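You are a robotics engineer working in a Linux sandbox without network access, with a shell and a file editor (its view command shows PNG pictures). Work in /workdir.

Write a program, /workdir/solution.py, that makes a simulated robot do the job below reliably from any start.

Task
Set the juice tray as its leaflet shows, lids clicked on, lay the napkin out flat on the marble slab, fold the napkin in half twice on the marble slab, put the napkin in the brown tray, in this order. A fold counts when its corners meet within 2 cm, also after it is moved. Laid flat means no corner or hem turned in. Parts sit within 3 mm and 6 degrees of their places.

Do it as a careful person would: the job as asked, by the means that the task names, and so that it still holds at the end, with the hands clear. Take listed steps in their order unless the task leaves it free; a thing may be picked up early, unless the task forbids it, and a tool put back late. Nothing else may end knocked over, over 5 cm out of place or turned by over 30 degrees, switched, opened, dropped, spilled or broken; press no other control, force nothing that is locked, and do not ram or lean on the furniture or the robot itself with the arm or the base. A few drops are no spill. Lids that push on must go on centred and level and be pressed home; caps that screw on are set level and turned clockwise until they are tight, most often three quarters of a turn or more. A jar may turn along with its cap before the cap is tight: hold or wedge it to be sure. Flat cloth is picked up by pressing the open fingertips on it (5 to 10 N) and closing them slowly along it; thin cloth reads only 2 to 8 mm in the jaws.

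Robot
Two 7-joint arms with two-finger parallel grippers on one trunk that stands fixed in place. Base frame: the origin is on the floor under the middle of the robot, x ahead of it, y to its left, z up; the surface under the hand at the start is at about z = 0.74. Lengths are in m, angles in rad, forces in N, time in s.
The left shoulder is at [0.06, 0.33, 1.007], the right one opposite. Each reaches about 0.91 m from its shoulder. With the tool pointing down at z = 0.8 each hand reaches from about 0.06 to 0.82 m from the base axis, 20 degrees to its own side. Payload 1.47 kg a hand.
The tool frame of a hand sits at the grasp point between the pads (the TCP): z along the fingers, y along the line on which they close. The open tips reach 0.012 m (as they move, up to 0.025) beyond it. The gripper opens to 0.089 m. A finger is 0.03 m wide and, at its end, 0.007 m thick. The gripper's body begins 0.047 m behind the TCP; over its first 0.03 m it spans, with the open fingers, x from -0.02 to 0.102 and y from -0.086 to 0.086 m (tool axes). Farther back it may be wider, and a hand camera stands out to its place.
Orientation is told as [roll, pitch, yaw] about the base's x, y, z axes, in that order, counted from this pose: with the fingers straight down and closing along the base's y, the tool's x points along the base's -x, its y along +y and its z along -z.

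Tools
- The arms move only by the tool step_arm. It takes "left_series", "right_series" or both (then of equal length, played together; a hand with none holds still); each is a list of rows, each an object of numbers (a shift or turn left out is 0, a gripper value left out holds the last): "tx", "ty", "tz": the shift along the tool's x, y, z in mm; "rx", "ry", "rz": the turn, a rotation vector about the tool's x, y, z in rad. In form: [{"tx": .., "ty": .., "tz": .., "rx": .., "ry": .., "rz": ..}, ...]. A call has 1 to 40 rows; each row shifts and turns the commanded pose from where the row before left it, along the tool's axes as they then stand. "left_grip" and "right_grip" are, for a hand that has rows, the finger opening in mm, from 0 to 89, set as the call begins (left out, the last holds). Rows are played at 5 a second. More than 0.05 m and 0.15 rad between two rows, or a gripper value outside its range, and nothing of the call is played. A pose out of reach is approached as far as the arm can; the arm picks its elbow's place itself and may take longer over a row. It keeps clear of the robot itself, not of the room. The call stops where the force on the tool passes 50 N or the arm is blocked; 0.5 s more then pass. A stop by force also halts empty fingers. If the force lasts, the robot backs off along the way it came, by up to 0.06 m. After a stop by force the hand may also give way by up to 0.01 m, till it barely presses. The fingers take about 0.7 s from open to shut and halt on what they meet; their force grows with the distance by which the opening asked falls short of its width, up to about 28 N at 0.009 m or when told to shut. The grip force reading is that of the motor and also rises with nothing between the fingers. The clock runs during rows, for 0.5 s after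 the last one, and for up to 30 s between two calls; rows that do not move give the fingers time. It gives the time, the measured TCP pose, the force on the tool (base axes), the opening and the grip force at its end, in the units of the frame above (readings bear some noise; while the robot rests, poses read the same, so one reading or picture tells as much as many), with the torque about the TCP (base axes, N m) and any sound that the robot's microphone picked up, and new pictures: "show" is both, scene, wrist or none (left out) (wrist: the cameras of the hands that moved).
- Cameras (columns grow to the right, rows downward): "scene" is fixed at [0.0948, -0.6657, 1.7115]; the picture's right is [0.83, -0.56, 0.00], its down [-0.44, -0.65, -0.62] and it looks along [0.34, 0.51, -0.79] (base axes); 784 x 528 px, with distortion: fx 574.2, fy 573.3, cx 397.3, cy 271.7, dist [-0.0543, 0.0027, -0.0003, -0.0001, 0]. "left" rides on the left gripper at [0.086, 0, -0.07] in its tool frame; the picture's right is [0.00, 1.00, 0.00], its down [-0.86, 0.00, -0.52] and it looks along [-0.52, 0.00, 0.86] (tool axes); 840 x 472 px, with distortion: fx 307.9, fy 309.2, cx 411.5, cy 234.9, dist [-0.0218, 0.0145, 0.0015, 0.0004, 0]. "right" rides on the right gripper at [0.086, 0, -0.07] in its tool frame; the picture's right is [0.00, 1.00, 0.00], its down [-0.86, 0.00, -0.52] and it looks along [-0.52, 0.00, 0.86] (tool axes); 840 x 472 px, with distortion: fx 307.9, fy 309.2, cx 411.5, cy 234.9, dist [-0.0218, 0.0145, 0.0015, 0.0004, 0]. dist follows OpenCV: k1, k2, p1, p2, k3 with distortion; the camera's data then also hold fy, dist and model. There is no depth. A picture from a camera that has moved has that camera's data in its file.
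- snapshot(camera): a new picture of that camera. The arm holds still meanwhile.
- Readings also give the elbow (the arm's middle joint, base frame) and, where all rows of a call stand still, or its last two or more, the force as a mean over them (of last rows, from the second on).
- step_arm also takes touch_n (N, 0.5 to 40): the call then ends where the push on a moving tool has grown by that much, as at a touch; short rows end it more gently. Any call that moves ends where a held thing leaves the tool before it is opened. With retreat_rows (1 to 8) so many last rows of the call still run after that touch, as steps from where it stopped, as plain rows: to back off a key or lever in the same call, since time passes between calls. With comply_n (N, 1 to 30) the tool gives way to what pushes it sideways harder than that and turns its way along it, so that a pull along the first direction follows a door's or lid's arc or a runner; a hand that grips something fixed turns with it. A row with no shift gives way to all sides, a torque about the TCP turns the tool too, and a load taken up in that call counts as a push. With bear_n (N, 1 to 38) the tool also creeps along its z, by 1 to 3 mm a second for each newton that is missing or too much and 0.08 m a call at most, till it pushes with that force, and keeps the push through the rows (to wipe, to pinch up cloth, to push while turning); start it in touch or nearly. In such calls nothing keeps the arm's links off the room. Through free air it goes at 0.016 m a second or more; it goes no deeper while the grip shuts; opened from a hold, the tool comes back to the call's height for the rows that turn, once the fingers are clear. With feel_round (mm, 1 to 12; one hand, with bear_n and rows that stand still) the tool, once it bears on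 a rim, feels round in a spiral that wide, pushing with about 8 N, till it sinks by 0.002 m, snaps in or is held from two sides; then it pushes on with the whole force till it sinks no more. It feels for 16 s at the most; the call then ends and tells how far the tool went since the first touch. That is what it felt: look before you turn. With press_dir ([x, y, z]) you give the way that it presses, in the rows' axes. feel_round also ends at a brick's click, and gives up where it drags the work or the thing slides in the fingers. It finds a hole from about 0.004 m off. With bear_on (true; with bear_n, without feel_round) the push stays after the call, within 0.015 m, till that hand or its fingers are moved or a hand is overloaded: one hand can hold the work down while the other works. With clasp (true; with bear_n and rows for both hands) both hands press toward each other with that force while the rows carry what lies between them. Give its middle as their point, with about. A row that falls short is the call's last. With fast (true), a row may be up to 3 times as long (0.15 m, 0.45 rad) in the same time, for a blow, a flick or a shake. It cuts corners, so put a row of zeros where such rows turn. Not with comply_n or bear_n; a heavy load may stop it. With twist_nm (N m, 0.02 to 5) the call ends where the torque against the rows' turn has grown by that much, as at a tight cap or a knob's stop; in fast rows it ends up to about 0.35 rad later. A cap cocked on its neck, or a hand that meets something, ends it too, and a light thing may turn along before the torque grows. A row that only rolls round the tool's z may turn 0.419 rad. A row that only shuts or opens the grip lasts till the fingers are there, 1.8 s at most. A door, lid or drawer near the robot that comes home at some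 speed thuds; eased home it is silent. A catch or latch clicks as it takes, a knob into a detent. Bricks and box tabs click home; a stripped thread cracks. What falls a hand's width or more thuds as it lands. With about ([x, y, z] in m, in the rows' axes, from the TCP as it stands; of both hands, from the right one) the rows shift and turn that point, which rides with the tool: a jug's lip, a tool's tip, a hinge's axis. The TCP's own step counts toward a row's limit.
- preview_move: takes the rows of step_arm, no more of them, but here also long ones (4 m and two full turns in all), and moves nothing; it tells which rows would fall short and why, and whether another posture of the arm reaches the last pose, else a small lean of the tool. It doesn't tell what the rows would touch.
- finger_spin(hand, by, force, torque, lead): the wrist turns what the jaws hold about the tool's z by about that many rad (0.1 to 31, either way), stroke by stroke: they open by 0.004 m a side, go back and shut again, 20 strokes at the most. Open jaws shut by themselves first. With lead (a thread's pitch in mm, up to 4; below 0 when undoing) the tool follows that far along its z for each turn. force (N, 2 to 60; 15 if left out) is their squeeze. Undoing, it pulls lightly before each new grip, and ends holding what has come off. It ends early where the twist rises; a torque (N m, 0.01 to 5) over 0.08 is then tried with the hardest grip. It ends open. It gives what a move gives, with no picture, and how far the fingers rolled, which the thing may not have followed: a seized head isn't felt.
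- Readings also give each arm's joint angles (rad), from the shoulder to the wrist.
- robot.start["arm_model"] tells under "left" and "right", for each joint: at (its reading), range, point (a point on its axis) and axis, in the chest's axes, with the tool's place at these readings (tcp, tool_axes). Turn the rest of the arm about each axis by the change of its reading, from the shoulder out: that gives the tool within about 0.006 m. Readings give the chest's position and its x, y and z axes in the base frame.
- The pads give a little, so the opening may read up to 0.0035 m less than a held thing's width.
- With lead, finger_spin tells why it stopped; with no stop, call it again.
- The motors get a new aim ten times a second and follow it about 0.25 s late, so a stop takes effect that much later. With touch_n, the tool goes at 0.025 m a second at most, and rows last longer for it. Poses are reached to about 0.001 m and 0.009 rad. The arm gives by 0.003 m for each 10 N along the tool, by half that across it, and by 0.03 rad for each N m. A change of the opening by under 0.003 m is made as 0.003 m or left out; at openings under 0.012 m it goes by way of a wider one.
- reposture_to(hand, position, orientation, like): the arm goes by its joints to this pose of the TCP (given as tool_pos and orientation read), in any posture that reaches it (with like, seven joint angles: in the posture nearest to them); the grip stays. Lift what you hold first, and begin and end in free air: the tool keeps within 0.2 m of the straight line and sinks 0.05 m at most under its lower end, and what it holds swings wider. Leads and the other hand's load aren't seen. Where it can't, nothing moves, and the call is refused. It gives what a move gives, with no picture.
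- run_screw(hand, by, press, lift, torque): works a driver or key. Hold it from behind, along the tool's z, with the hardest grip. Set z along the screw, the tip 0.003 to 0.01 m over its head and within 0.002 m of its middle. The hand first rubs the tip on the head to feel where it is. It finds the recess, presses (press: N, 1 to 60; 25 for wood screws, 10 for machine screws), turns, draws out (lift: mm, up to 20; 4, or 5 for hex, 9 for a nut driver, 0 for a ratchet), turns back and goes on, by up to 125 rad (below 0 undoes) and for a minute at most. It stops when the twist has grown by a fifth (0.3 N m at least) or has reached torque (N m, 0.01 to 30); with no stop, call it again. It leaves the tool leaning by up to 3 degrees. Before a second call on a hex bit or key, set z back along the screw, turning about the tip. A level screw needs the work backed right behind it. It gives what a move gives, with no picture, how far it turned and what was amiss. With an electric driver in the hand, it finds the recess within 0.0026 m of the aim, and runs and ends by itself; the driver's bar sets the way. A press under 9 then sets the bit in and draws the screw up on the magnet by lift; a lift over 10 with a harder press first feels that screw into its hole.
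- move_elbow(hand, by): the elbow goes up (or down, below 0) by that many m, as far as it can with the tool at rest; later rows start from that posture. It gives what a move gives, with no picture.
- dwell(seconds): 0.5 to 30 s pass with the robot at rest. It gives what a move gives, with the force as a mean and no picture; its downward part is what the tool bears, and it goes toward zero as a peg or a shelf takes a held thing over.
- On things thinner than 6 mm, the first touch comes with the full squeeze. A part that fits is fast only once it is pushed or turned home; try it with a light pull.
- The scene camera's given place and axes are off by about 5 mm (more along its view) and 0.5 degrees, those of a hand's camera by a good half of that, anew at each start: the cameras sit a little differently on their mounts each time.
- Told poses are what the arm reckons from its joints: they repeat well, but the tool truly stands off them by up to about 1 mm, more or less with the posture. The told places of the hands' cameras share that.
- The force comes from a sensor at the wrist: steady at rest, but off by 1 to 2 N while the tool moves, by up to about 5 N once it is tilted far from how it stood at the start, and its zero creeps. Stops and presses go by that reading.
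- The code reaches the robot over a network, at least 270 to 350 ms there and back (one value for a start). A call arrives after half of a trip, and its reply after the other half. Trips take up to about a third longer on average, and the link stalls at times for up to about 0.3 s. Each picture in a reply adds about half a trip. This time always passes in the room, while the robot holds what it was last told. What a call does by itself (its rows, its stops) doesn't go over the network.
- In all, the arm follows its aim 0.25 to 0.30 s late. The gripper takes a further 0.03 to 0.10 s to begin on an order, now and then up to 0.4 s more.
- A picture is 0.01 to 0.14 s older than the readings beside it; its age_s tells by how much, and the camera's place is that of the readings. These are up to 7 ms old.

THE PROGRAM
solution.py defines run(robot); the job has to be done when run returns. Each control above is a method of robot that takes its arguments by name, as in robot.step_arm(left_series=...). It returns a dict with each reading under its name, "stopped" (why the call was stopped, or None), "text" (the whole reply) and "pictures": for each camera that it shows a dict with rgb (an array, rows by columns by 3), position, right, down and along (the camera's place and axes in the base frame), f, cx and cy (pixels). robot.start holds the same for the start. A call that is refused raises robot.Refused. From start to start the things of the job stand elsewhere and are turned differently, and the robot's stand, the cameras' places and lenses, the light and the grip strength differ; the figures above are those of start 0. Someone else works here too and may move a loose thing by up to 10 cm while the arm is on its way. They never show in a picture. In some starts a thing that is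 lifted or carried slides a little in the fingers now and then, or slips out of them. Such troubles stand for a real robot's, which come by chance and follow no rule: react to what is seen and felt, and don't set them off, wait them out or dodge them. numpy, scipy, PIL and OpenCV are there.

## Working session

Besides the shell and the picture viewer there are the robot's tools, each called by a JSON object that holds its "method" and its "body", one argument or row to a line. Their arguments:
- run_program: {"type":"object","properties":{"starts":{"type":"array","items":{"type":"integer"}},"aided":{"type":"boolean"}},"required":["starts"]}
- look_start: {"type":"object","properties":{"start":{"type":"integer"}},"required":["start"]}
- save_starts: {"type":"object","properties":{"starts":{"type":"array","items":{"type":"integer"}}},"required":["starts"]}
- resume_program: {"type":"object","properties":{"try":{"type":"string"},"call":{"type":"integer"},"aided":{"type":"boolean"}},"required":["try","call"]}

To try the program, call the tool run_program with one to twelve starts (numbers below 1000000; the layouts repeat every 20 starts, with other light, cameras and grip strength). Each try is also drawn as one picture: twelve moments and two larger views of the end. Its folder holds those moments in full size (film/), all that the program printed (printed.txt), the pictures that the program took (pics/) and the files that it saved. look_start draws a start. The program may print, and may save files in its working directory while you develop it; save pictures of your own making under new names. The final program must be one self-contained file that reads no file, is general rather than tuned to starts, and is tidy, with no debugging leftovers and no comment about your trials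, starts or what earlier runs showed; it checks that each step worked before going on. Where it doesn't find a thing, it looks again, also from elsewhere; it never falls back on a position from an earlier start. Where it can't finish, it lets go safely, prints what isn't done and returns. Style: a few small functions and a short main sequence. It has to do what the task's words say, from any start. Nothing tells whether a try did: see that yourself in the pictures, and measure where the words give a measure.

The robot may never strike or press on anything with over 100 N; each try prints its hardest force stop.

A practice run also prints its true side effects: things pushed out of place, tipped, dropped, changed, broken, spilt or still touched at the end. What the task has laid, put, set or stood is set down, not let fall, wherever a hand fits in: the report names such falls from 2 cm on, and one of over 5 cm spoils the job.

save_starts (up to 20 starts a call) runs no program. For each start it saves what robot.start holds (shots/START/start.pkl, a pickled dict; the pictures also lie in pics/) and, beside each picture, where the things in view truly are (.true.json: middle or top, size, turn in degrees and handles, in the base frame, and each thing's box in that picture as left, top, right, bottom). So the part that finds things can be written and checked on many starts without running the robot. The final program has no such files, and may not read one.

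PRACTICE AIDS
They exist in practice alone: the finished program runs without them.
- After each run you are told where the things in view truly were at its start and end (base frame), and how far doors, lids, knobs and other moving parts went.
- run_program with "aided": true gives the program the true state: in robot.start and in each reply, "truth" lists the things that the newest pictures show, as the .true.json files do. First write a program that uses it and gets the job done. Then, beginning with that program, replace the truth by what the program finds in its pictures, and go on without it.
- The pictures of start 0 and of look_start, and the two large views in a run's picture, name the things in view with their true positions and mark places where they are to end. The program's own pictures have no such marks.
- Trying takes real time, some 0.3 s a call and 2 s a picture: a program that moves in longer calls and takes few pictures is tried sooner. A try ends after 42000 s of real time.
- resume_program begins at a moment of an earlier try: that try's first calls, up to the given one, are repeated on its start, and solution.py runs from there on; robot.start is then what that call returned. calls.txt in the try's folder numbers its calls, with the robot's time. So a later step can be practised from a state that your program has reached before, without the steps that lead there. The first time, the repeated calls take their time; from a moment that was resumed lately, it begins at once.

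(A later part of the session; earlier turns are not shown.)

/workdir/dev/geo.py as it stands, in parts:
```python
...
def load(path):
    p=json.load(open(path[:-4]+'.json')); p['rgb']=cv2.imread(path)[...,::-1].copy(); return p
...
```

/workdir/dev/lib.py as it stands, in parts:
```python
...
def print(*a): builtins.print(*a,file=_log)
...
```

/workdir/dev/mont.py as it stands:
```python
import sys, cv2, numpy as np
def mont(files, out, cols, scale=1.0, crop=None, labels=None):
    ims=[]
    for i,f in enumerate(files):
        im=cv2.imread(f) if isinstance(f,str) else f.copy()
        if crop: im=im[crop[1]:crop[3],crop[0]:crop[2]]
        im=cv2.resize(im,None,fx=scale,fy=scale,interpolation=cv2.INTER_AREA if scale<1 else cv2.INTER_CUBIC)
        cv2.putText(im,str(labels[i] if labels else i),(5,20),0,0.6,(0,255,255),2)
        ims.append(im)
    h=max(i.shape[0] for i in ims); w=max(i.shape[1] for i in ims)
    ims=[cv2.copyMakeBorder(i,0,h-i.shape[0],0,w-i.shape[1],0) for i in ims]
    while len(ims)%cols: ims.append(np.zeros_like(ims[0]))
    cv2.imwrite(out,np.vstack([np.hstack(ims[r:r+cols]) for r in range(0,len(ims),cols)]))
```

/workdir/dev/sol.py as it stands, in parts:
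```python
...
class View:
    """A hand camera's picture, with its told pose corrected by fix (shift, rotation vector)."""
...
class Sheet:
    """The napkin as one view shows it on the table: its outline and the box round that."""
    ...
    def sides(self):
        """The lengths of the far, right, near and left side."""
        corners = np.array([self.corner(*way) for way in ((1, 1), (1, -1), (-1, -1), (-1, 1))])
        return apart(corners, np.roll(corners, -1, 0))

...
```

{"method": "run_program", "body": {
  "starts": [52,53,54,55,56,57,58,59,60,61,62,63]
}}

```text
start 52: the program ran to its end; ended at 690 s after 323 calls; force stops 0; side effects: none; picture: runs/054_start52/film.png
truly, at the start (base frame, m): white spice shaker middle [0.356, -0.357, 0.767], turned -60.0 degrees; green juice cup middle [0.335, 0.039, 0.783], turned 72.0 degrees; steel straw middle [0.445, -0.33, 0.82], turned -114.0 degrees; orange juice cup middle [0.334, -0.077, 0.782], turned -90.0 degrees; steel straw middle [0.486, -0.348, 0.82], turned -114.0 degrees; green cup lid middle [0.354, -0.274, 0.754], turned -89.0 degrees; orange cup lid middle [0.33, -0.191, 0.754], turned -11.0 degrees; napkin middle [0.638, 0.246, 0.759], its own corners [[0.727, 0.285, 0.742], [0.708, 0.188, 0.741], [0.585, 0.112, 0.763], [0.561, 0.339, 0.741]], 39% lying open; marble slab top [0.465, 0.225, 0.74], turned -90.0 degrees; brown tray top [0.515, -0.064, 0.746], turned -89.0 degrees; steel straw holder middle [0.466, -0.339, 0.762], turned -114.0 degrees; brown tray middle [0.516, -0.119, 0.751], turned -89.0 degrees; black pulp beaker middle [0.355, -0.422, 0.767], turned -90.0 degrees; green pusher middle [0.52, -0.46, 0.781], turned -90.0 degrees; green froth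 sieve middle [0.44, -0.455, 0.752], turned -90.0 degrees; clear shot beaker middle [0.355, -0.507, 0.767], turned -90.0 degrees
truly, at the end (base frame, m): white spice shaker middle [0.516, -0.222, 0.773], turned 26.0 degrees; green juice cup middle [0.582, -0.222, 0.788], turned 37.0 degrees; steel straw middle [0.581, -0.222, 0.822], turned -102.0 degrees; orange juice cup middle [0.45, -0.223, 0.788], turned -119.0 degrees; steel straw middle [0.449, -0.224, 0.823], turned -82.0 degrees; green cup lid middle [0.582, -0.222, 0.839], turned 44.0 degrees; orange cup lid middle [0.45, -0.223, 0.839], turned -146.0 degrees; napkin middle [0.518, -0.058, 0.749], its own corners [[0.457, 0.009, 0.749], [0.451, 0.005, 0.748], [0.453, 0.009, 0.747], [0.457, -0.002, 0.75]], 27% lying open; marble slab top [0.465, 0.225, 0.74], turned -90.0 degrees; brown tray top [0.515, -0.064, 0.746], turned -89.0 degrees; clear shot beaker middle [0.355, -0.507, 0.767], turned -90.0 degrees; black pulp beaker middle [0.355, -0.422, 0.767], turned -90.0 degrees; clear juicing bowl middle [0.38, -0.65, 0.767], turned -90.0 degrees; green froth sieve middle [0.44, -0.455, 0.752], turned -90.0 degrees; orange shaft seal middle [0.455, -0.535, 0.746], turned -90.0 degrees; green pusher middle [0.52, -0.46, 0.781], turned -90.0 degrees
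The tray is set and the folded napkin lies in it.

start 53: the program ran to its end; ended at 672 s after 322 calls; force stops 0; side effects: none; picture: runs/054_start53/film.png
truly, at the start (base frame, m): white spice shaker middle [0.44, -0.41, 0.767], turned -24.0 degrees; green juice cup middle [0.353, -0.019, 0.783], turned 37.0 degrees; steel straw middle [0.564, -0.398, 0.82], turned -103.0 degrees; orange juice cup middle [0.343, -0.107, 0.782], turned -97.0 degrees; steel straw middle [0.606, -0.408, 0.82], turned -103.0 degrees; green cup lid middle [0.344, -0.377, 0.754], turned -13.0 degrees; orange cup lid middle [0.351, -0.26, 0.754], turned -86.0 degrees; napkin middle [0.664, 0.198, 0.757], its own corners [[0.756, 0.261, 0.744], [0.77, 0.177, 0.747], [0.667, 0.067, 0.777], [0.562, 0.25, 0.741]], 37% lying open; marble slab top [0.465, 0.175, 0.74], turned -90.0 degrees; brown tray top [0.545, -0.135, 0.746], turned -90.0 degrees; brown tray middle [0.545, -0.19, 0.751], turned -90.0 degrees; black pulp beaker middle [0.355, -0.472, 0.767], turned -90.0 degrees; steel straw holder middle [0.585, -0.403, 0.762], turned -103.0 degrees; green froth sieve middle [0.44, -0.505, 0.752], turned -90.0 degrees; green pusher middle [0.52, -0.51, 0.781], turned -90.0 degrees; clear shot beaker middle [0.355, -0.557, 0.767], turned -90.0 degrees
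truly, at the end (base frame, m): white spice shaker middle [0.545, -0.291, 0.773], turned -160.0 degrees; green juice cup middle [0.61, -0.292, 0.788], turned -6.0 degrees; steel straw middle [0.479, -0.293, 0.822], turned -69.0 degrees; orange juice cup middle [0.479, -0.292, 0.788], turned -144.0 degrees; steel straw middle [0.61, -0.293, 0.823], turned -88.0 degrees; green cup lid middle [0.61, -0.292, 0.839], turned 68.0 degrees; orange cup lid middle [0.479, -0.292, 0.839], turned -173.0 degrees; napkin middle [0.547, -0.128, 0.749], its own corners [[0.48, -0.064, 0.748], [0.477, -0.067, 0.747], [0.481, -0.064, 0.747], [0.484, -0.071, 0.749]], 27% lying open; marble slab top [0.465, 0.175, 0.74], turned -90.0 degrees; brown tray top [0.545, -0.135, 0.746], turned -90.0 degrees; clear shot beaker middle [0.355, -0.557, 0.767], turned -90.0 degrees; black pulp beaker middle [0.355, -0.472, 0.767], turned -90.0 degrees; green froth sieve middle [0.44, -0.505, 0.752], turned -90.0 degrees; orange shaft seal middle [0.455, -0.585, 0.746], turned -90.0 degrees; green pusher middle [0.52, -0.51, 0.781], turned -90.0 degrees; clear juicing bowl middle [0.38, -0.7, 0.767], turned -90.0 degrees
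The tray is set and the folded napkin lies in it.

start 54: the program ran to its end; ended at 663 s after 317 calls; force stops 0; side effects: none; picture: runs/054_start54/film.png
truly, at the start (base frame, m): white spice shaker middle [0.311, -0.286, 0.767], turned 95.0 degrees; green juice cup middle [0.276, 0.044, 0.782], turned 133.0 degrees; steel straw middle [0.489, -0.339, 0.82], turned -71.0 degrees; orange juice cup middle [0.262, -0.05, 0.782], turned -130.0 degrees; steel straw middle [0.53, -0.325, 0.82], turned -71.0 degrees; green cup lid middle [0.217, -0.261, 0.754], turned -123.0 degrees; orange cup lid middle [0.267, -0.149, 0.754], turned -83.0 degrees; napkin middle [0.585, 0.291, 0.755], its own corners [[0.648, 0.351, 0.779], [0.697, 0.286, 0.741], [0.615, 0.173, 0.766], [0.47, 0.331, 0.741]], 41% lying open; marble slab top [0.365, 0.275, 0.74], turned -90.0 degrees; brown tray top [0.445, -0.035, 0.746], turned -90.0 degrees; brown tray middle [0.445, -0.09, 0.751], turned -90.0 degrees; steel straw holder middle [0.51, -0.332, 0.762], turned -71.0 degrees; leaflet middle [0.723, -0.054, 0.873], turned -81.0 degrees; green pusher middle [0.42, -0.41, 0.781], turned -90.0 degrees; green froth sieve middle [0.34, -0.405, 0.752], turned -90.0 degrees; red feed hopper middle [0.515, -0.425, 0.76], turned -90.0 degrees
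truly, at the end (base frame, m): white spice shaker middle [0.444, -0.192, 0.773], turned 53.0 degrees; green juice cup middle [0.51, -0.191, 0.788], turned 95.0 degrees; steel straw middle [0.378, -0.19, 0.823], turned -77.0 degrees; orange juice cup middle [0.379, -0.191, 0.788], turned 171.0 degrees; steel straw middle [0.509, -0.191, 0.822], turned -54.0 degrees; green cup lid middle [0.51, -0.191, 0.839], turned 62.0 degrees; orange cup lid middle [0.379, -0.191, 0.839], turned 166.0 degrees; napkin middle [0.444, -0.026, 0.749], its own corners [[0.377, 0.039, 0.748], [0.376, 0.035, 0.747], [0.379, 0.037, 0.747], [0.383, 0.035, 0.749]], 27% lying open; marble slab top [0.365, 0.275, 0.74], turned -90.0 degrees; brown tray top [0.445, -0.035, 0.746], turned -90.0 degrees; clear juicing bowl middle [0.28, -0.6, 0.767], turned -90.0 degrees; clear shot beaker middle [0.255, -0.457, 0.767], turned -90.0 degrees; orange shaft seal middle [0.355, -0.485, 0.746], turned -90.0 degrees; green pusher middle [0.42, -0.41, 0.781], turned -90.0 degrees; green froth sieve middle [0.34, -0.405, 0.752], turned -90.0 degrees; red juicer base middle [0.465, -0.635, 0.805], turned -90.0 degrees
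The tray is set and the folded napkin lies in it.

start 55: the program ran to its end; ended at 691 s after 305 calls; force stops 0; side effects: none; picture: runs/054_start55/film.png
truly, at the start (base frame, m): white spice shaker middle [0.505, -0.441, 0.767], turned 113.0 degrees; green juice cup middle [0.383, -0.034, 0.782], turned -99.0 degrees; steel straw middle [0.601, -0.429, 0.82], turned -82.0 degrees; orange juice cup middle [0.399, -0.115, 0.782], turned 3.0 degrees; steel straw middle [0.645, -0.423, 0.82], turned -82.0 degrees; green cup lid middle [0.423, -0.346, 0.754], turned -79.0 degrees; orange cup lid middle [0.414, -0.206, 0.754], turned 169.0 degrees; napkin middle [0.783, 0.226, 0.756], its own corners [[0.875, 0.277, 0.749], [0.891, 0.218, 0.754], [0.746, 0.089, 0.783], [0.693, 0.288, 0.741]], 38% lying open; marble slab top [0.515, 0.175, 0.74], turned -90.0 degrees; brown tray top [0.595, -0.135, 0.746], turned -90.0 degrees; clear shot beaker middle [0.405, -0.557, 0.767], turned -90.0 degrees; clear juicing bowl middle [0.43, -0.7, 0.767], turned -90.0 degrees; black pulp beaker middle [0.405, -0.472, 0.767], turned -90.0 degrees; white wiper cage middle [0.42, -0.855, 0.771], turned -70.0 degrees; orange shaft seal middle [0.505, -0.585, 0.746], turned -90.0 degrees; green froth sieve middle [0.49, -0.505, 0.752], turned -90.0 degrees
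truly, at the end (base frame, m): white spice shaker middle [0.595, -0.291, 0.773], turned -18.0 degrees; green juice cup middle [0.66, -0.292, 0.788], turned -136.0 degrees; steel straw middle [0.659, -0.291, 0.822], turned -69.0 degrees; orange juice cup middle [0.528, -0.291, 0.788], turned -92.0 degrees; steel straw middle [0.528, -0.29, 0.822], turned -99.0 degrees; green cup lid middle [0.66, -0.292, 0.839], turned 46.0 degrees; orange cup lid middle [0.528, -0.291, 0.839], turned 77.0 degrees; napkin middle [0.597, -0.127, 0.749], its own corners [[0.528, -0.06, 0.748], [0.533, -0.066, 0.747], [0.534, -0.063, 0.747], [0.53, -0.067, 0.749]], 27% lying open; marble slab top [0.515, 0.175, 0.74], turned -90.0 degrees; brown tray top [0.595, -0.135, 0.746], turned -90.0 degrees; clear shot beaker middle [0.405, -0.557, 0.767], turned -90.0 degrees; black pulp beaker middle [0.405, -0.472, 0.767], turned -90.0 degrees; green froth sieve middle [0.49, -0.505, 0.752], turned -90.0 degrees; orange shaft seal middle [0.505, -0.585, 0.746], turned -90.0 degrees; green pusher middle [0.57, -0.51, 0.781], turned -90.0 degrees; steel straw holder middle [0.623, -0.425, 0.762], turned -82.0 degrees
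The tray is set and the folded napkin lies in it.

start 56: the program ran to its end; ended at 653 s after 316 calls; force stops 0; side effects: none; picture: runs/054_start56/film.png
truly, at the start (base frame, m): white spice shaker middle [0.44, -0.212, 0.767], turned -19.0 degrees; green juice cup middle [0.398, 0.044, 0.783], turned -109.0 degrees; steel straw middle [0.576, -0.383, 0.82], turned -86.0 degrees; orange juice cup middle [0.415, -0.127, 0.782], turned -101.0 degrees; steel straw middle [0.62, -0.38, 0.82], turned -86.0 degrees; green cup lid middle [0.423, -0.334, 0.754], turned -159.0 degrees; orange cup lid middle [0.371, -0.208, 0.754], turned -172.0 degrees; napkin middle [0.693, 0.266, 0.758], its own corners [[0.789, 0.308, 0.741], [0.781, 0.22, 0.744], [0.692, 0.14, 0.769], [0.598, 0.315, 0.741]], 34% lying open; marble slab top [0.515, 0.225, 0.74], turned -90.0 degrees; brown tray top [0.595, -0.085, 0.746], turned -90.0 degrees; brown tray middle [0.595, -0.14, 0.751], turned -90.0 degrees; black pulp beaker middle [0.405, -0.422, 0.767], turned -90.0 degrees; steel straw holder middle [0.598, -0.382, 0.762], turned -86.0 degrees; green froth sieve middle [0.49, -0.455, 0.752], turned -90.0 degrees; green pusher middle [0.57, -0.46, 0.781], turned -90.0 degrees; clear shot beaker middle [0.405, -0.507, 0.767], turned -90.0 degrees
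truly, at the end (base frame, m): white spice shaker middle [0.595, -0.242, 0.773], turned -5.0 degrees; green juice cup middle [0.66, -0.242, 0.788], turned -149.0 degrees; steel straw middle [0.66, -0.243, 0.822], turned -73.0 degrees; orange juice cup middle [0.528, -0.241, 0.788], turned -118.0 degrees; steel straw middle [0.528, -0.241, 0.822], turned -85.0 degrees; green cup lid middle [0.66, -0.242, 0.839], turned -60.0 degrees; orange cup lid middle [0.528, -0.241, 0.839], turned 131.0 degrees; napkin middle [0.595, -0.08, 0.752], its own corners [[0.53, -0.012, 0.748], [0.534, -0.017, 0.747], [0.535, -0.012, 0.747], [0.534, -0.02, 0.756]], 25% lying open; marble slab top [0.515, 0.225, 0.74], turned -90.0 degrees; brown tray top [0.595, -0.085, 0.746], turned -90.0 degrees; clear shot beaker middle [0.405, -0.507, 0.767], turned -90.0 degrees; black pulp beaker middle [0.405, -0.422, 0.767], turned -90.0 degrees; clear juicing bowl middle [0.43, -0.65, 0.767], turned -90.0 degrees; green froth sieve middle [0.49, -0.455, 0.752], turned -90.0 degrees; orange shaft seal middle [0.505, -0.535, 0.746], turned -90.0 degrees; green pusher middle [0.57, -0.46, 0.781], turned -90.0 degrees
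The tray is set and the folded napkin lies in it.

start 57: the program ran to its end; ended at 600 s after 303 calls; force stops 0; side effects: none; picture: runs/054_start57/film.png
truly, at the start (base frame, m): white spice shaker middle [0.563, -0.33, 0.767], turned 88.0 degrees; green juice cup middle [0.329, 0.016, 0.782], turned 157.0 degrees; steel straw middle [0.421, -0.375, 0.82], turned -96.0 degrees; orange juice cup middle [0.291, -0.068, 0.782], turned -90.0 degrees; steel straw middle [0.465, -0.38, 0.82], turned -96.0 degrees; green cup lid middle [0.28, -0.319, 0.754], turned -127.0 degrees; orange cup lid middle [0.292, -0.17, 0.754], turned -81.0 degrees; napkin middle [0.57, 0.245, 0.76], its own corners [[0.656, 0.278, 0.747], [0.656, 0.194, 0.741], [0.536, 0.118, 0.786], [0.477, 0.325, 0.741]], 39% lying open; marble slab top [0.415, 0.225, 0.74], turned -90.0 degrees; brown tray top [0.495, -0.085, 0.746], turned -90.0 degrees; brown tray middle [0.495, -0.14, 0.751], turned -90.0 degrees; steel straw holder middle [0.443, -0.378, 0.762], turned -96.0 degrees; green pusher middle [0.47, -0.46, 0.781], turned -90.0 degrees; black pulp beaker middle [0.305, -0.422, 0.767], turned -90.0 degrees; green froth sieve middle [0.39, -0.455, 0.752], turned -90.0 degrees; red feed hopper middle [0.565, -0.475, 0.76], turned -90.0 degrees
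truly, at the end (base frame, m): white spice shaker middle [0.496, -0.241, 0.773], turned 62.0 degrees; green juice cup middle [0.561, -0.241, 0.788], turned 115.0 degrees; steel straw middle [0.427, -0.242, 0.823], turned -91.0 degrees; orange juice cup middle [0.428, -0.242, 0.788], turned -137.0 degrees; steel straw middle [0.561, -0.24, 0.822], turned -79.0 degrees; green cup lid middle [0.561, -0.241, 0.839], turned -136.0 degrees; orange cup lid middle [0.428, -0.242, 0.839], turned -126.0 degrees; napkin middle [0.496, -0.081, 0.749], its own corners [[0.43, -0.017, 0.748], [0.431, -0.016, 0.747], [0.434, -0.015, 0.747], [0.429, -0.027, 0.749]], 27% lying open; marble slab top [0.415, 0.225, 0.74], turned -90.0 degrees; brown tray top [0.495, -0.085, 0.746], turned -90.0 degrees; clear shot beaker middle [0.305, -0.507, 0.767], turned -90.0 degrees; black pulp beaker middle [0.305, -0.422, 0.767], turned -90.0 degrees; green froth sieve middle [0.39, -0.455, 0.752], turned -90.0 degrees; orange shaft seal middle [0.405, -0.535, 0.746], turned -90.0 degrees; green pusher middle [0.47, -0.46, 0.781], turned -90.0 degrees; clear juicing bowl middle [0.33, -0.65, 0.767], turned -90.0 degrees
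The tray is set and the folded napkin lies in it.

start 58: the program ran to its end; ended at 721 s after 328 calls; force stops 0; side effects: none; picture: runs/054_start58/film.png
truly, at the start (base frame, m): white spice shaker middle [0.394, -0.34, 0.767], turned -109.0 degrees; green juice cup middle [0.386, -0.02, 0.782], turned -177.0 degrees; steel straw middle [0.623, -0.357, 0.82], turned -74.0 degrees; orange juice cup middle [0.323, -0.103, 0.782], turned -36.0 degrees; steel straw middle [0.665, -0.344, 0.82], turned -74.0 degrees; green cup lid middle [0.37, -0.275, 0.754], turned -92.0 degrees; orange cup lid middle [0.38, -0.187, 0.754], turned -86.0 degrees; napkin middle [0.673, 0.25, 0.756], its own corners [[0.755, 0.307, 0.764], [0.781, 0.234, 0.741], [0.701, 0.109, 0.746], [0.562, 0.29, 0.741]], 39% lying open; marble slab top [0.465, 0.225, 0.74], turned -90.0 degrees; brown tray top [0.545, -0.085, 0.746], turned -90.0 degrees; clear juicing bowl middle [0.38, -0.65, 0.767], turned -90.0 degrees; clear shot beaker middle [0.355, -0.507, 0.767], turned -90.0 degrees; white wiper cage middle [0.37, -0.805, 0.771], turned -70.0 degrees; orange shaft seal middle [0.455, -0.535, 0.746], turned -90.0 degrees; black pulp beaker middle [0.355, -0.422, 0.767], turned -90.0 degrees; green froth sieve middle [0.44, -0.455, 0.752], turned -90.0 degrees
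truly, at the end (base frame, m): white spice shaker middle [0.546, -0.241, 0.773], turned -142.0 degrees; green juice cup middle [0.61, -0.241, 0.788], turned 152.0 degrees; steel straw middle [0.61, -0.241, 0.823], turned 33.0 degrees; orange juice cup middle [0.478, -0.241, 0.788], turned -63.0 degrees; steel straw middle [0.478, -0.24, 0.822], turned -54.0 degrees; green cup lid middle [0.61, -0.241, 0.839], turned 64.0 degrees; orange cup lid middle [0.478, -0.241, 0.839], turned -173.0 degrees; napkin middle [0.544, -0.077, 0.749], its own corners [[0.476, -0.014, 0.748], [0.479, -0.011, 0.747], [0.483, -0.01, 0.747], [0.477, -0.021, 0.75]], 27% lying open; marble slab top [0.465, 0.225, 0.74], turned -90.0 degrees; brown tray top [0.545, -0.085, 0.746], turned -90.0 degrees; clear shot beaker middle [0.355, -0.507, 0.767], turned -90.0 degrees; black pulp beaker middle [0.355, -0.422, 0.767], turned -90.0 degrees; clear juicing bowl middle [0.38, -0.65, 0.767], turned -90.0 degrees; green froth sieve middle [0.44, -0.455, 0.752], turned -90.0 degrees; orange shaft seal middle [0.455, -0.535, 0.746], turned -90.0 degrees; green pusher middle [0.52, -0.46, 0.781], turned -90.0 degrees
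The tray is set and the folded napkin lies in it.

start 59: the program ran to its end; ended at 669 s after 316 calls; force stops 0; side effects: none; picture: runs/054_start59/film.png
truly, at the start (base frame, m): white spice shaker middle [0.657, -0.392, 0.767], turned 47.0 degrees; green juice cup middle [0.288, 0.044, 0.783], turned 173.0 degrees; steel straw middle [0.436, -0.344, 0.82], turned -123.0 degrees; orange juice cup middle [0.318, -0.083, 0.782], turned -126.0 degrees; steel straw middle [0.473, -0.368, 0.82], turned -123.0 degrees; green cup lid middle [0.315, -0.275, 0.754], turned -97.0 degrees; orange cup lid middle [0.285, -0.178, 0.754], turned -14.0 degrees; napkin middle [0.655, 0.256, 0.756], its own corners [[0.75, 0.292, 0.743], [0.753, 0.236, 0.743], [0.624, 0.116, 0.779], [0.561, 0.333, 0.741]], 39% lying open; marble slab top [0.415, 0.225, 0.74], turned -90.0 degrees; brown tray top [0.495, -0.085, 0.746], turned -90.0 degrees; steel straw holder middle [0.455, -0.356, 0.762], turned -123.0 degrees; brown tray middle [0.495, -0.14, 0.751], turned -90.0 degrees; green pusher middle [0.47, -0.46, 0.781], turned -90.0 degrees; black pulp beaker middle [0.305, -0.422, 0.767], turned -90.0 degrees; green froth sieve middle [0.39, -0.455, 0.752], turned -90.0 degrees; red feed hopper middle [0.565, -0.475, 0.76], turned -90.0 degrees
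truly, at the end (base frame, m): white spice shaker middle [0.494, -0.243, 0.773], turned -133.0 degrees; green juice cup middle [0.562, -0.242, 0.788], turned 124.0 degrees; steel straw middle [0.427, -0.242, 0.823], turned -93.0 degrees; orange juice cup middle [0.428, -0.242, 0.788], turned -128.0 degrees; steel straw middle [0.561, -0.242, 0.823], turned -107.0 degrees; green cup lid middle [0.562, -0.242, 0.839], turned 41.0 degrees; orange cup lid middle [0.428, -0.242, 0.839], turned -73.0 degrees; napkin middle [0.496, -0.08, 0.749], its own corners [[0.429, -0.015, 0.748], [0.432, -0.015, 0.747], [0.434, -0.014, 0.747], [0.435, -0.02, 0.75]], 27% lying open; marble slab top [0.415, 0.225, 0.74], turned -90.0 degrees; brown tray top [0.495, -0.085, 0.746], turned -90.0 degrees; clear shot beaker middle [0.305, -0.507, 0.767], turned -90.0 degrees; black pulp beaker middle [0.305, -0.422, 0.767], turned -90.0 degrees; green froth sieve middle [0.39, -0.455, 0.752], turned -90.0 degrees; orange shaft seal middle [0.405, -0.535, 0.746], turned -90.0 degrees; green pusher middle [0.47, -0.46, 0.781], turned -90.0 degrees; clear juicing bowl middle [0.33, -0.65, 0.767], turned -90.0 degrees
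The tray is set and the folded napkin lies in it.

start 60: the program ran to its end; ended at 676 s after 307 calls; force stops 0; side effects: none; picture: runs/054_start60/film.png
truly, at the start (base frame, m): white spice shaker middle [0.586, -0.488, 0.767], turned -118.0 degrees; green juice cup middle [0.37, -0.088, 0.782], turned 124.0 degrees; steel straw middle [0.481, -0.467, 0.82], turned -89.0 degrees; orange juice cup middle [0.328, -0.184, 0.782], turned -84.0 degrees; steel straw middle [0.525, -0.466, 0.82], turned -89.0 degrees; green cup lid middle [0.36, -0.432, 0.754], turned -97.0 degrees; orange cup lid middle [0.386, -0.344, 0.754], turned 5.0 degrees; napkin middle [0.685, 0.177, 0.759], its own corners [[0.785, 0.207, 0.744], [0.773, 0.114, 0.741], [0.644, 0.035, 0.741], [0.612, 0.262, 0.741]], 40% lying open; marble slab top [0.465, 0.125, 0.74], turned -90.0 degrees; brown tray top [0.545, -0.185, 0.746], turned -90.0 degrees; clear shot beaker middle [0.355, -0.607, 0.767], turned -90.0 degrees; clear juicing bowl middle [0.38, -0.75, 0.767], turned -90.0 degrees; black pulp beaker middle [0.355, -0.522, 0.767], turned -90.0 degrees; orange shaft seal middle [0.455, -0.635, 0.746], turned -90.0 degrees; green froth sieve middle [0.44, -0.555, 0.752], turned -90.0 degrees; brown tray middle [0.545, -0.24, 0.751], turned -90.0 degrees
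truly, at the end (base frame, m): white spice shaker middle [0.543, -0.342, 0.773], turned -81.0 degrees; green juice cup middle [0.608, -0.342, 0.788], turned 87.0 degrees; steel straw middle [0.476, -0.344, 0.823], turned -87.0 degrees; orange juice cup middle [0.476, -0.343, 0.788], turned -108.0 degrees; steel straw middle [0.607, -0.343, 0.823], turned -73.0 degrees; green cup lid middle [0.608, -0.342, 0.839], turned 17.0 degrees; orange cup lid middle [0.476, -0.343, 0.839], turned 163.0 degrees; napkin middle [0.539, -0.179, 0.752], its own corners [[0.474, -0.122, 0.749], [0.474, -0.111, 0.748], [0.476, -0.109, 0.747], [0.481, -0.126, 0.75]], 26% lying open; marble slab top [0.465, 0.125, 0.74], turned -90.0 degrees; brown tray top [0.544, -0.185, 0.746], turned -90.0 degrees; black pulp beaker middle [0.355, -0.522, 0.767], turned -90.0 degrees; clear shot beaker middle [0.355, -0.607, 0.767], turned -90.0 degrees; green froth sieve middle [0.44, -0.555, 0.752], turned -90.0 degrees; green pusher middle [0.52, -0.56, 0.781], turned -90.0 degrees; orange shaft seal middle [0.455, -0.635, 0.746], turned -90.0 degrees; steel straw holder middle [0.503, -0.467, 0.762], turned -89.0 degrees
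The tray is set and the folded napkin lies in it.

start 61: the program ran to its end; ended at 673 s after 309 calls; force stops 0; side effects: none; picture: runs/054_start61/film.png
truly, at the start (base frame, m): white spice shaker middle [0.394, -0.28, 0.767], turned 161.0 degrees; green juice cup middle [0.38, 0.045, 0.782], turned -125.0 degrees; steel straw middle [0.456, -0.309, 0.82], turned -117.0 degrees; orange juice cup middle [0.398, -0.06, 0.782], turned -89.0 degrees; steel straw middle [0.496, -0.329, 0.82], turned -117.0 degrees; green cup lid middle [0.326, -0.241, 0.754], turned 178.0 degrees; orange cup lid middle [0.342, -0.15, 0.754], turned 62.0 degrees; napkin middle [0.705, 0.302, 0.756], its own corners [[0.777, 0.391, 0.746], [0.805, 0.328, 0.747], [0.748, 0.169, 0.741], [0.601, 0.333, 0.741]], 36% lying open; marble slab top [0.465, 0.275, 0.74], turned -90.0 degrees; brown tray top [0.545, -0.035, 0.746], turned -90.0 degrees; steel straw holder middle [0.476, -0.319, 0.762], turned -117.0 degrees; black pulp beaker middle [0.355, -0.372, 0.767], turned -90.0 degrees; brown tray middle [0.545, -0.09, 0.751], turned -90.0 degrees; green pusher middle [0.52, -0.41, 0.781], turned -90.0 degrees; green froth sieve middle [0.44, -0.405, 0.752], turned -90.0 degrees; clear shot beaker middle [0.355, -0.457, 0.767], turned -90.0 degrees
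truly, at the end (base frame, m): white spice shaker middle [0.544, -0.191, 0.773], turned -39.0 degrees; green juice cup middle [0.611, -0.19, 0.788], turned -160.0 degrees; steel straw middle [0.61, -0.19, 0.822], turned -104.0 degrees; orange juice cup middle [0.478, -0.191, 0.788], turned -137.0 degrees; steel straw middle [0.478, -0.191, 0.822], turned -87.0 degrees; green cup lid middle [0.611, -0.19, 0.839], turned 92.0 degrees; orange cup lid middle [0.478, -0.191, 0.839], turned -36.0 degrees; napkin middle [0.549, -0.03, 0.751], its own corners [[0.483, 0.037, 0.749], [0.487, 0.035, 0.748], [0.487, 0.038, 0.747], [0.487, 0.029, 0.75]], 25% lying open; marble slab top [0.465, 0.275, 0.74], turned -90.0 degrees; brown tray top [0.545, -0.035, 0.746], turned -90.0 degrees; clear shot beaker middle [0.355, -0.457, 0.767], turned -90.0 degrees; clear juicing bowl middle [0.38, -0.6, 0.767], turned -90.0 degrees; black pulp beaker middle [0.355, -0.372, 0.767], turned -90.0 degrees; orange shaft seal middle [0.455, -0.485, 0.746], turned -90.0 degrees; green froth sieve middle [0.44, -0.405, 0.752], turned -90.0 degrees; green pusher middle [0.52, -0.41, 0.781], turned -90.0 degrees
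The tray is set and the folded napkin lies in it.

start 62: the program ran to its end; ended at 661 s after 307 calls; force stops 0; side effects: none; picture: runs/054_start62/film.png
truly, at the start (base frame, m): white spice shaker middle [0.531, -0.29, 0.767], turned -88.0 degrees; green juice cup middle [0.402, -0.131, 0.782], turned -83.0 degrees; steel straw middle [0.618, -0.294, 0.82], turned -103.0 degrees; orange juice cup middle [0.4, 0.089, 0.783], turned -121.0 degrees; steel straw middle [0.661, -0.303, 0.82], turned -103.0 degrees; green cup lid middle [0.428, -0.217, 0.754], turned -95.0 degrees; orange cup lid middle [0.401, -0.297, 0.754], turned 176.0 degrees; napkin middle [0.708, 0.332, 0.756], its own corners [[0.807, 0.376, 0.754], [0.805, 0.294, 0.744], [0.66, 0.182, 0.764], [0.615, 0.416, 0.741]], 44% lying open; marble slab top [0.515, 0.275, 0.74], turned -90.0 degrees; brown tray top [0.595, -0.035, 0.746], turned -90.0 degrees; steel straw holder middle [0.64, -0.299, 0.762], turned -103.0 degrees; green pusher middle [0.57, -0.41, 0.781], turned -90.0 degrees; red feed hopper middle [0.665, -0.425, 0.76], turned -90.0 degrees; green froth sieve middle [0.49, -0.405, 0.752], turned -90.0 degrees; black pulp beaker middle [0.405, -0.372, 0.767], turned -90.0 degrees; brown tray middle [0.595, -0.09, 0.751], turned -90.0 degrees
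truly, at the end (base frame, m): white spice shaker middle [0.594, -0.191, 0.773], turned -169.0 degrees; green juice cup middle [0.661, -0.193, 0.788], turned -91.0 degrees; steel straw middle [0.527, -0.192, 0.823], turned -60.0 degrees; orange juice cup middle [0.528, -0.192, 0.788], turned -155.0 degrees; steel straw middle [0.662, -0.194, 0.822], turned -92.0 degrees; green cup lid middle [0.661, -0.193, 0.839], turned 129.0 degrees; orange cup lid middle [0.528, -0.192, 0.839], turned 103.0 degrees; napkin middle [0.597, -0.028, 0.749], its own corners [[0.531, 0.036, 0.748], [0.531, 0.036, 0.747], [0.535, 0.039, 0.747], [0.532, 0.03, 0.749]], 27% lying open; marble slab top [0.515, 0.275, 0.74], turned -90.0 degrees; brown tray top [0.595, -0.035, 0.746], turned -90.0 degrees; clear shot beaker middle [0.405, -0.457, 0.767], turned -90.0 degrees; clear juicing bowl middle [0.43, -0.6, 0.767], turned -90.0 degrees; black pulp beaker middle [0.405, -0.372, 0.767], turned -90.0 degrees; orange shaft seal middle [0.505, -0.485, 0.746], turned -90.0 degrees; green froth sieve middle [0.49, -0.405, 0.752], turned -90.0 degrees; white wiper cage middle [0.42, -0.755, 0.771], turned -70.0 degrees
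The tray is set and the folded napkin lies in it.

start 63: the program ran to its end; ended at 682 s after 301 calls; force stops 0; side effects: none; picture: runs/054_start63/film.png
truly, at the start (base frame, m): white spice shaker middle [0.444, -0.357, 0.767], turned -85.0 degrees; green juice cup middle [0.329, 0.044, 0.783], turned 0.0 degrees; steel straw middle [0.551, -0.393, 0.82], turned -77.0 degrees; orange juice cup middle [0.312, -0.068, 0.782], turned 84.0 degrees; steel straw middle [0.594, -0.383, 0.82], turned -77.0 degrees; green cup lid middle [0.319, -0.308, 0.754], turned 128.0 degrees; orange cup lid middle [0.317, -0.189, 0.754], turned -129.0 degrees; napkin middle [0.658, 0.247, 0.754], its own corners [[0.72, 0.298, 0.768], [0.772, 0.245, 0.742], [0.665, 0.106, 0.776], [0.551, 0.286, 0.749]], 39% lying open; marble slab top [0.415, 0.225, 0.74], turned -90.0 degrees; brown tray top [0.495, -0.085, 0.746], turned -90.0 degrees; brown tray middle [0.495, -0.14, 0.751], turned -90.0 degrees; leaflet middle [0.754, -0.033, 0.873], turned -89.0 degrees; green pusher middle [0.47, -0.46, 0.781], turned -90.0 degrees; black pulp beaker middle [0.305, -0.422, 0.767], turned -90.0 degrees; steel straw holder middle [0.573, -0.388, 0.762], turned -77.0 degrees; green froth sieve middle [0.39, -0.455, 0.752], turned -90.0 degrees
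truly, at the end (base frame, m): white spice shaker middle [0.496, -0.243, 0.773], turned 30.0 degrees; green juice cup middle [0.562, -0.243, 0.788], turned -39.0 degrees; orange juice cup middle [0.428, -0.242, 0.788], turned 45.0 degrees; steel straw middle [0.427, -0.241, 0.823], turned -87.0 degrees; green cup lid middle [0.562, -0.243, 0.839], turned -109.0 degrees; orange cup lid middle [0.428, -0.242, 0.839], turned 119.0 degrees; napkin middle [0.499, -0.081, 0.749], its own corners [[0.429, -0.017, 0.748], [0.433, -0.02, 0.747], [0.436, -0.018, 0.747], [0.43, -0.022, 0.749]], 27% lying open; marble slab top [0.415, 0.225, 0.74], turned -90.0 degrees; brown tray top [0.495, -0.085, 0.746], turned -90.0 degrees; clear shot beaker middle [0.305, -0.507, 0.767], turned -90.0 degrees; black pulp beaker middle [0.305, -0.422, 0.767], turned -90.0 degrees; green froth sieve middle [0.39, -0.455, 0.752], turned -90.0 degrees; orange shaft seal middle [0.405, -0.535, 0.746], turned -90.0 degrees; green pusher middle [0.47, -0.46, 0.781], turned -90.0 degrees; clear juicing bowl middle [0.33, -0.65, 0.767], turned -90.0 degrees; red juicer base middle [0.515, -0.685, 0.805], turned -90.0 degrees
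The tray is set and the folded napkin lies in it.
```

```bash
cd /workdir; mkdir -p good; cp solution.py good/sol_054.py; cp -r src good/src_054
ls runs/054_start60 runs/054_start60/film; python - <<'E'
from PIL import Image
im=Image.open('/workdir/runs/054_start60/film.png'); print(im.size)
E
```

```text
runs/054_start60:
calls.txt
film
film.png
pics
printed.txt
solution.py

runs/054_start60/film:
00_0s.png
01_28s.png
02_55s.png
03_101s.png
04_127s.png
05_162s.png
06_203s.png
07_267s.png
08_334s.png
09_440s.png
10_546s.png
11_676s.png
(1280, 1000)
```

View /workdir/runs/054_start60/film.png

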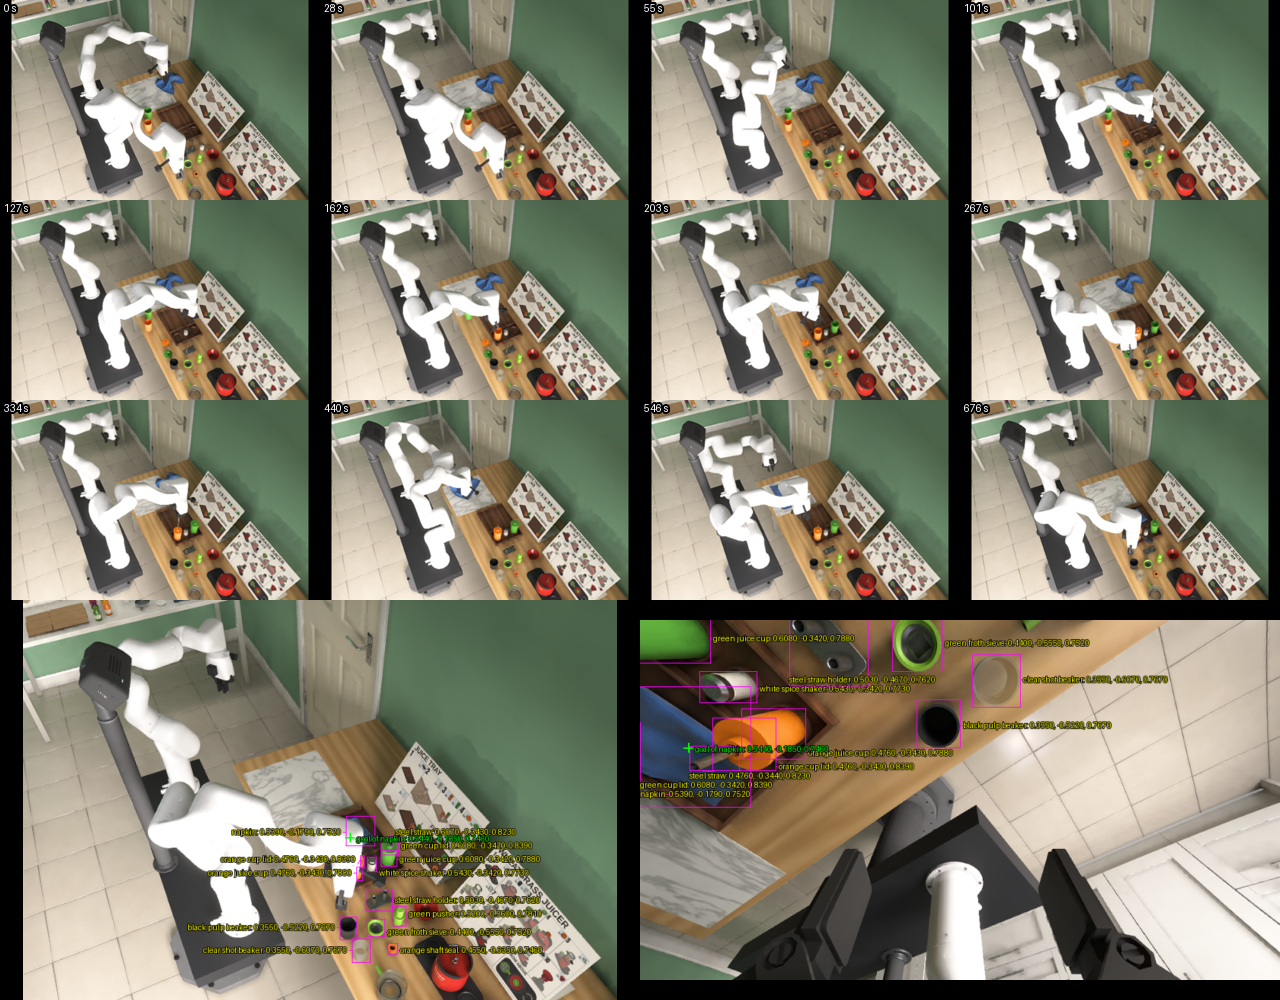

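```bash
cd /workdir; grep -H -E "SLIPPED (shaker|orange|green|first|second)" runs/*/log.txt | cut -c1-120; grep -l "slipped out" runs/*/printed.txt; grep -H -o "held thing[^;]*" runs/*/calls.log | sort | uniq -c | cut -c1-170; ls -d runs/04[0-4]_* runs/05[34]_* | wc -l
```

```text
runs/039_start4/log.txt:   SLIPPED green lid across [413,-320,914]
runs/040_start26/log.txt:   SLIPPED green lid [295,-331,803]
runs/040_start26/log.txt:   SLIPPED green lid [295,-331,801]
      1 runs/042_start1/calls.log:held thing left the tool
      1 runs/042_start10/calls.log:held thing left the tool
      1 runs/043_start0/calls.log:held thing left the tool
      1 runs/043_start8/calls.log:held thing left the tool
      1 runs/044_start0/calls.log:held thing left the tool
      1 runs/044_start1/calls.log:held thing left the tool
      1 runs/044_start11/calls.log:held thing left the tool
      1 runs/044_start19/calls.log:held thing left the tool
      1 runs/044_start7/calls.log:held thing left the tool
      1 runs/045_start1/calls.log:held thing left the tool
      1 runs/045_start15/calls.log:held thing left the tool
      1 runs/046_start4/calls.log:held thing left the tool
      1 runs/046_start6/calls.log:held thing left the tool
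72
```

```bash
cd /workdir; for f in $(grep -l "held thing" runs/*/calls.log); do echo "$f $(grep -B1 "held thing" $f | sed -E 's/F\[[^]]*\]//g; s/stopped in row/row/; s/; the commanded.*//; s/ W[0-9]+//' | tr '\n' ' ' | cut -c1-230)"; done | sed 's/runs\///; s/\/calls.log//'; grep -B2 -A6 "SLIPPED green lid" runs/040_start26/log.txt | cut -c1-130 | head -24; grep -A4 "SLIPPED green" runs/039_start4/log.txt | cut -c1-130
```

```text
042_start1 [53] t=110  |r [447,172,780]  w1.3 g28   [54] t=114  |l [618,372,1055]  w2.3 g28 |r [613,163,1052]  w0.0 g23 row 18 (right hand): the held thing left the tool 
042_start10 [53] t=107  |r [451,135,782]  w1.2 g28   [54] t=112  |l [689,282,1055]  w2.1 g28 |r [682,68,1052]  w0.0 g22 row 19 (right hand): the held thing left the tool 
043_start0 [24] t=49  |r [383,248,766]  w0.0 g22   [25] t=51  |r [382,246,781]  w0.0 g22 row 3 (right hand): the held thing left the tool 
043_start8 [27] t=60  |r [394,210,781]  w2.0 g28   [28] t=62  |l [378,316,876]  w12.8 g0 |r [385,143,872]  w2.0 g28 row 6 (left hand): the held thing left the tool 
044_start0 [286] t=549  |r [472,85,782]  w2.4 g22  {'stops so far': '1, the hardest at 50 N'} [287] t=551  |l [451,241,907]  w0.0 g23 |r [450,40,906]  w2.4 g22 row 7 (left hand): the held thing left the tool 
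044_start1 [388] t=831 bear_n=8 |r [564,244,768]  w60.9 g1   [389] t=833 bear_n=8 |r [564,245,770]  w3.6 g0 row 1 (right hand): the held thing left the tool 
044_start11 [315] t=638  |l [436,123,814]  w1.2 g28   [316] t=642  |l [502,156,996]  w0.0 g23 row 15 (left hand): the held thing left the tool 
044_start19 [361] t=717  |r [380,182,786]  w14.4 g3   [362] t=718  |l [374,338,871]  w1.9 g28 |r [383,148,865]  w13.7 g0 row 5 (right hand): the held thing left the tool 
044_start7 [388] t=787  |r [473,125,767]  w0.0 g20 FLIP[-1.9, -0.8, 2.6, 1.6, 0.5, 0.9, -0.3]   [389] t=788  |r [473,122,782]  w0.0 g20 FLIP[-1.9, -0.8, 2.6, 1.6, 0.5, 0.9, -0.3] row 3 (right hand): the held thing left the tool 
045_start1 [54] t=110  |r [443,172,781]  w1.3 g28   [55] t=114  |l [599,386,1044]  w2.1 g28 |r [591,180,1042]  w0.0 g23 row 17 (right hand): the held thing left the tool 
045_start15 [51] t=105  |r [415,188,781]  w2.0 g25   [52] t=108  |l [481,291,883]  w2.3 g24 |r [479,94,881]  w0.0 g20 row 7 (right hand): the held thing left the tool 
046_start4 [80] t=156  |l [360,256,766]  w0.0 g23   [81] t=157  |l [358,257,779]  w0.0 g23 row 3 (left hand): the held thing left the tool 
046_start6 [168] t=325  |r [367,143,781]  w0.8 g28   [169] t=327  |l [372,347,853]  w0.8 g27 |r [380,125,850]  w0.0 g22 row 6 (right hand): the held thing left the tool 
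[131] t=283 touch_n=6 |r [295,-331,803] F[0.3, -0.4, -0.3] w44.4 g0  {'right hand out of reach, approached as far as the arm can':
   gripped green lid 0.0 [-0.5,0.2,22.7] room 35
   SLIPPED green lid [295,-331,803]
   survey green lid 0.5 [295,-328,740] err[1,1] [0.02 0.21]
   survey first straw 0.41 [497,-346,748] err[3,-2] [0.24 0.37]
   survey second straw 0.37 [537,-360,748] err[1,-2] [0.23 0.24]
   survey beaker 0.58 [305,-420,740] err[0,2] [0.26 0.39]
   survey pusher 0.25 [397,-460,740] err[-73,0] [0.2  0.23]
   rings 0.56 [ 0.297 -0.324  0.746] [ 0.401 -0.396  0.746]
--
[153] t=332 touch_n=6 |r [295,-331,801] F[0.3, -0.3, -0.3] w45.1 g0  {'right hand out of reach, approached as far as the arm can':
   gripped green lid 0.0 [-0.5,0.2,20.3] room 34
   SLIPPED green lid [295,-331,801]
   survey green lid 0.36 [297,-328,740] err[3,1] [-0.    0.08]
   survey first straw 0.5 [495,-346,748] err[1,-2] [0.28 0.38]
   survey second straw 0.38 [535,-360,748] err[-1,-2] [0.24 0.28]
   survey beaker 0.39 [307,-420,740] err[2,2] [0.23 0.24]
   survey pusher 0.39 [469,-460,740] err[-1,0] [0.18 0.19]
   rings 0.52 [ 0.301 -0.328  0.746] [ 0.401 -0.402  0.746]
   SLIPPED green lid across [413,-320,914]
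   fell [0.353, -0.34, 0.754] 0 [0.74, 0.768]
   settle [0.0,0.1,-0.3] [0.2,-0.6,-0.4] [-3,1,0] [5,2,0]
   held green lid low [0,0,-26] tilt 0 w 21.2
   touch [0.4,-0.3,0.9]
```

```bash
cd /workdir; ls runs/054_start60/pics | tail -22 | tr '\n' ' '; cat runs/054_start60/pics/$(ls runs/054_start60/pics | grep json | tail -1) | head -c 600; cat dev/n1.py | head -20
```

```text
227_left.json 227_left.png 231_left.json 231_left.png 246_right.json 246_right.png 263_left.json 263_left.png 275_left.json 275_left.png 286_left.json 286_left.png 304_left.json 304_left.png 312_left.json 312_left.png 324_left.json 324_left.png 333_left.json 333_left.png 348_right.json 348_right.png {"position": [0.541, -0.1372, 1.1127], "right": [-1.0, 0.0011, -0.0017], "down": [0.0009, 0.9957, 0.0928], "along": [0.0019, 0.0928, -0.9957], "f": 307.9, "cx": 411.5, "cy": 234.9, "fy": 309.2, "dist": [-0.0218, 0.0145, 0.0015, 0.0004, 0], "model": "radial", "age_s": 0.11}import sys,glob,pickle,json,os
import sol
from sol import *
from mont import mont
def loadpic(fn):
    p=pickle.load(open(fn,'rb')); p['rgb']=cv2.imdecode(p['rgb'],1)[...,::-1].copy(); return p
def tru(i):
    th={}
    for c in ['scene','left','right']:
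        for t in json.load(open(f'/workdir/shots/{i}/pics/000_{c}.true.json'))['things']: th[t['name']]=t
    return th
def marble(run,h='l'): return [View(loadpic(f),np.zeros(6)) for f in sorted(glob.glob(f'/workdir/runs/{run}/*_{h}_marble.pkl'))]
RUNS={int(d.split('start')[1])%20:os.path.basename(d) for d in sorted(glob.glob('/workdir/runs/03[89]*')+glob.glob('/workdir/runs/040*'))}
if __name__=='__main__':
    ims=[];ls=[]
    for k,run in sorted(RUNS.items()):
        th=tru(k); S=np.array(th['marble slab']['top'][:2] if 'top' in th['marble slab'] else th['marble slab']['centre'][:2])
        nap=[t for n,t in th.items() if 'napkin' in n][0]
        if k==0: print(nap)
        vs=marble(run,'l')+marble(run,'r')
```

```bash
cd /workdir/dev; cat > fv.py <<'E'
# fv.py 'RUNDIR:n1+n2,...' cols scale half -> top views from a final build's pics (negative numbers count from the end)
from n1 import *
ims=[];ls=[];h=int(sys.argv[4]) if len(sys.argv)>4 else 175
for spec in sys.argv[1].split(','):
    r,g=spec.split(':'); fs=sorted(glob.glob(f'/workdir/runs/{r}/pics/*.json'))
    for n in g.split('+'):
        fn=fs[int(n)]; p=json.load(open(fn)); p['rgb']=cv2.imread(fn[:-4]+'png')[...,::-1].copy()
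        v=View(p,np.zeros(6)); s=Sheet(v,v.origin[:2]); s=Sheet(v,s.middle)
        im=np.clip(s.top-8,0,255).astype(np.uint8)[...,::-1].copy()
        ims.append(im[360-h:360+h,360-h:360+h][::-1,::-1].copy()); ls.append(r.split('start')[1]+' '+fn.split('/')[-1][:5]+' '+mm(s.sides()))
mont(ims,'m1.png',int(sys.argv[2]),float(sys.argv[3]),labels=ls)
E
python fv.py 054_start60:-8+-7+-6+-5+-4+-3+-2+-1 4 1.1 160
```

```text
Traceback (most recent call last):
  File "/workdir/dev/fv.py", line 10, in <module>
    ims.append(im[360-h:360+h,360-h:360+h][::-1,::-1].copy()); ls.append(r.split('start')[1]+' '+fn.split('/')[-1][:5]+' '+mm(s.sides()))
                                                                                                                           ^^
NameError: name 'mm' is not defined. Did you mean: 'im'?
```

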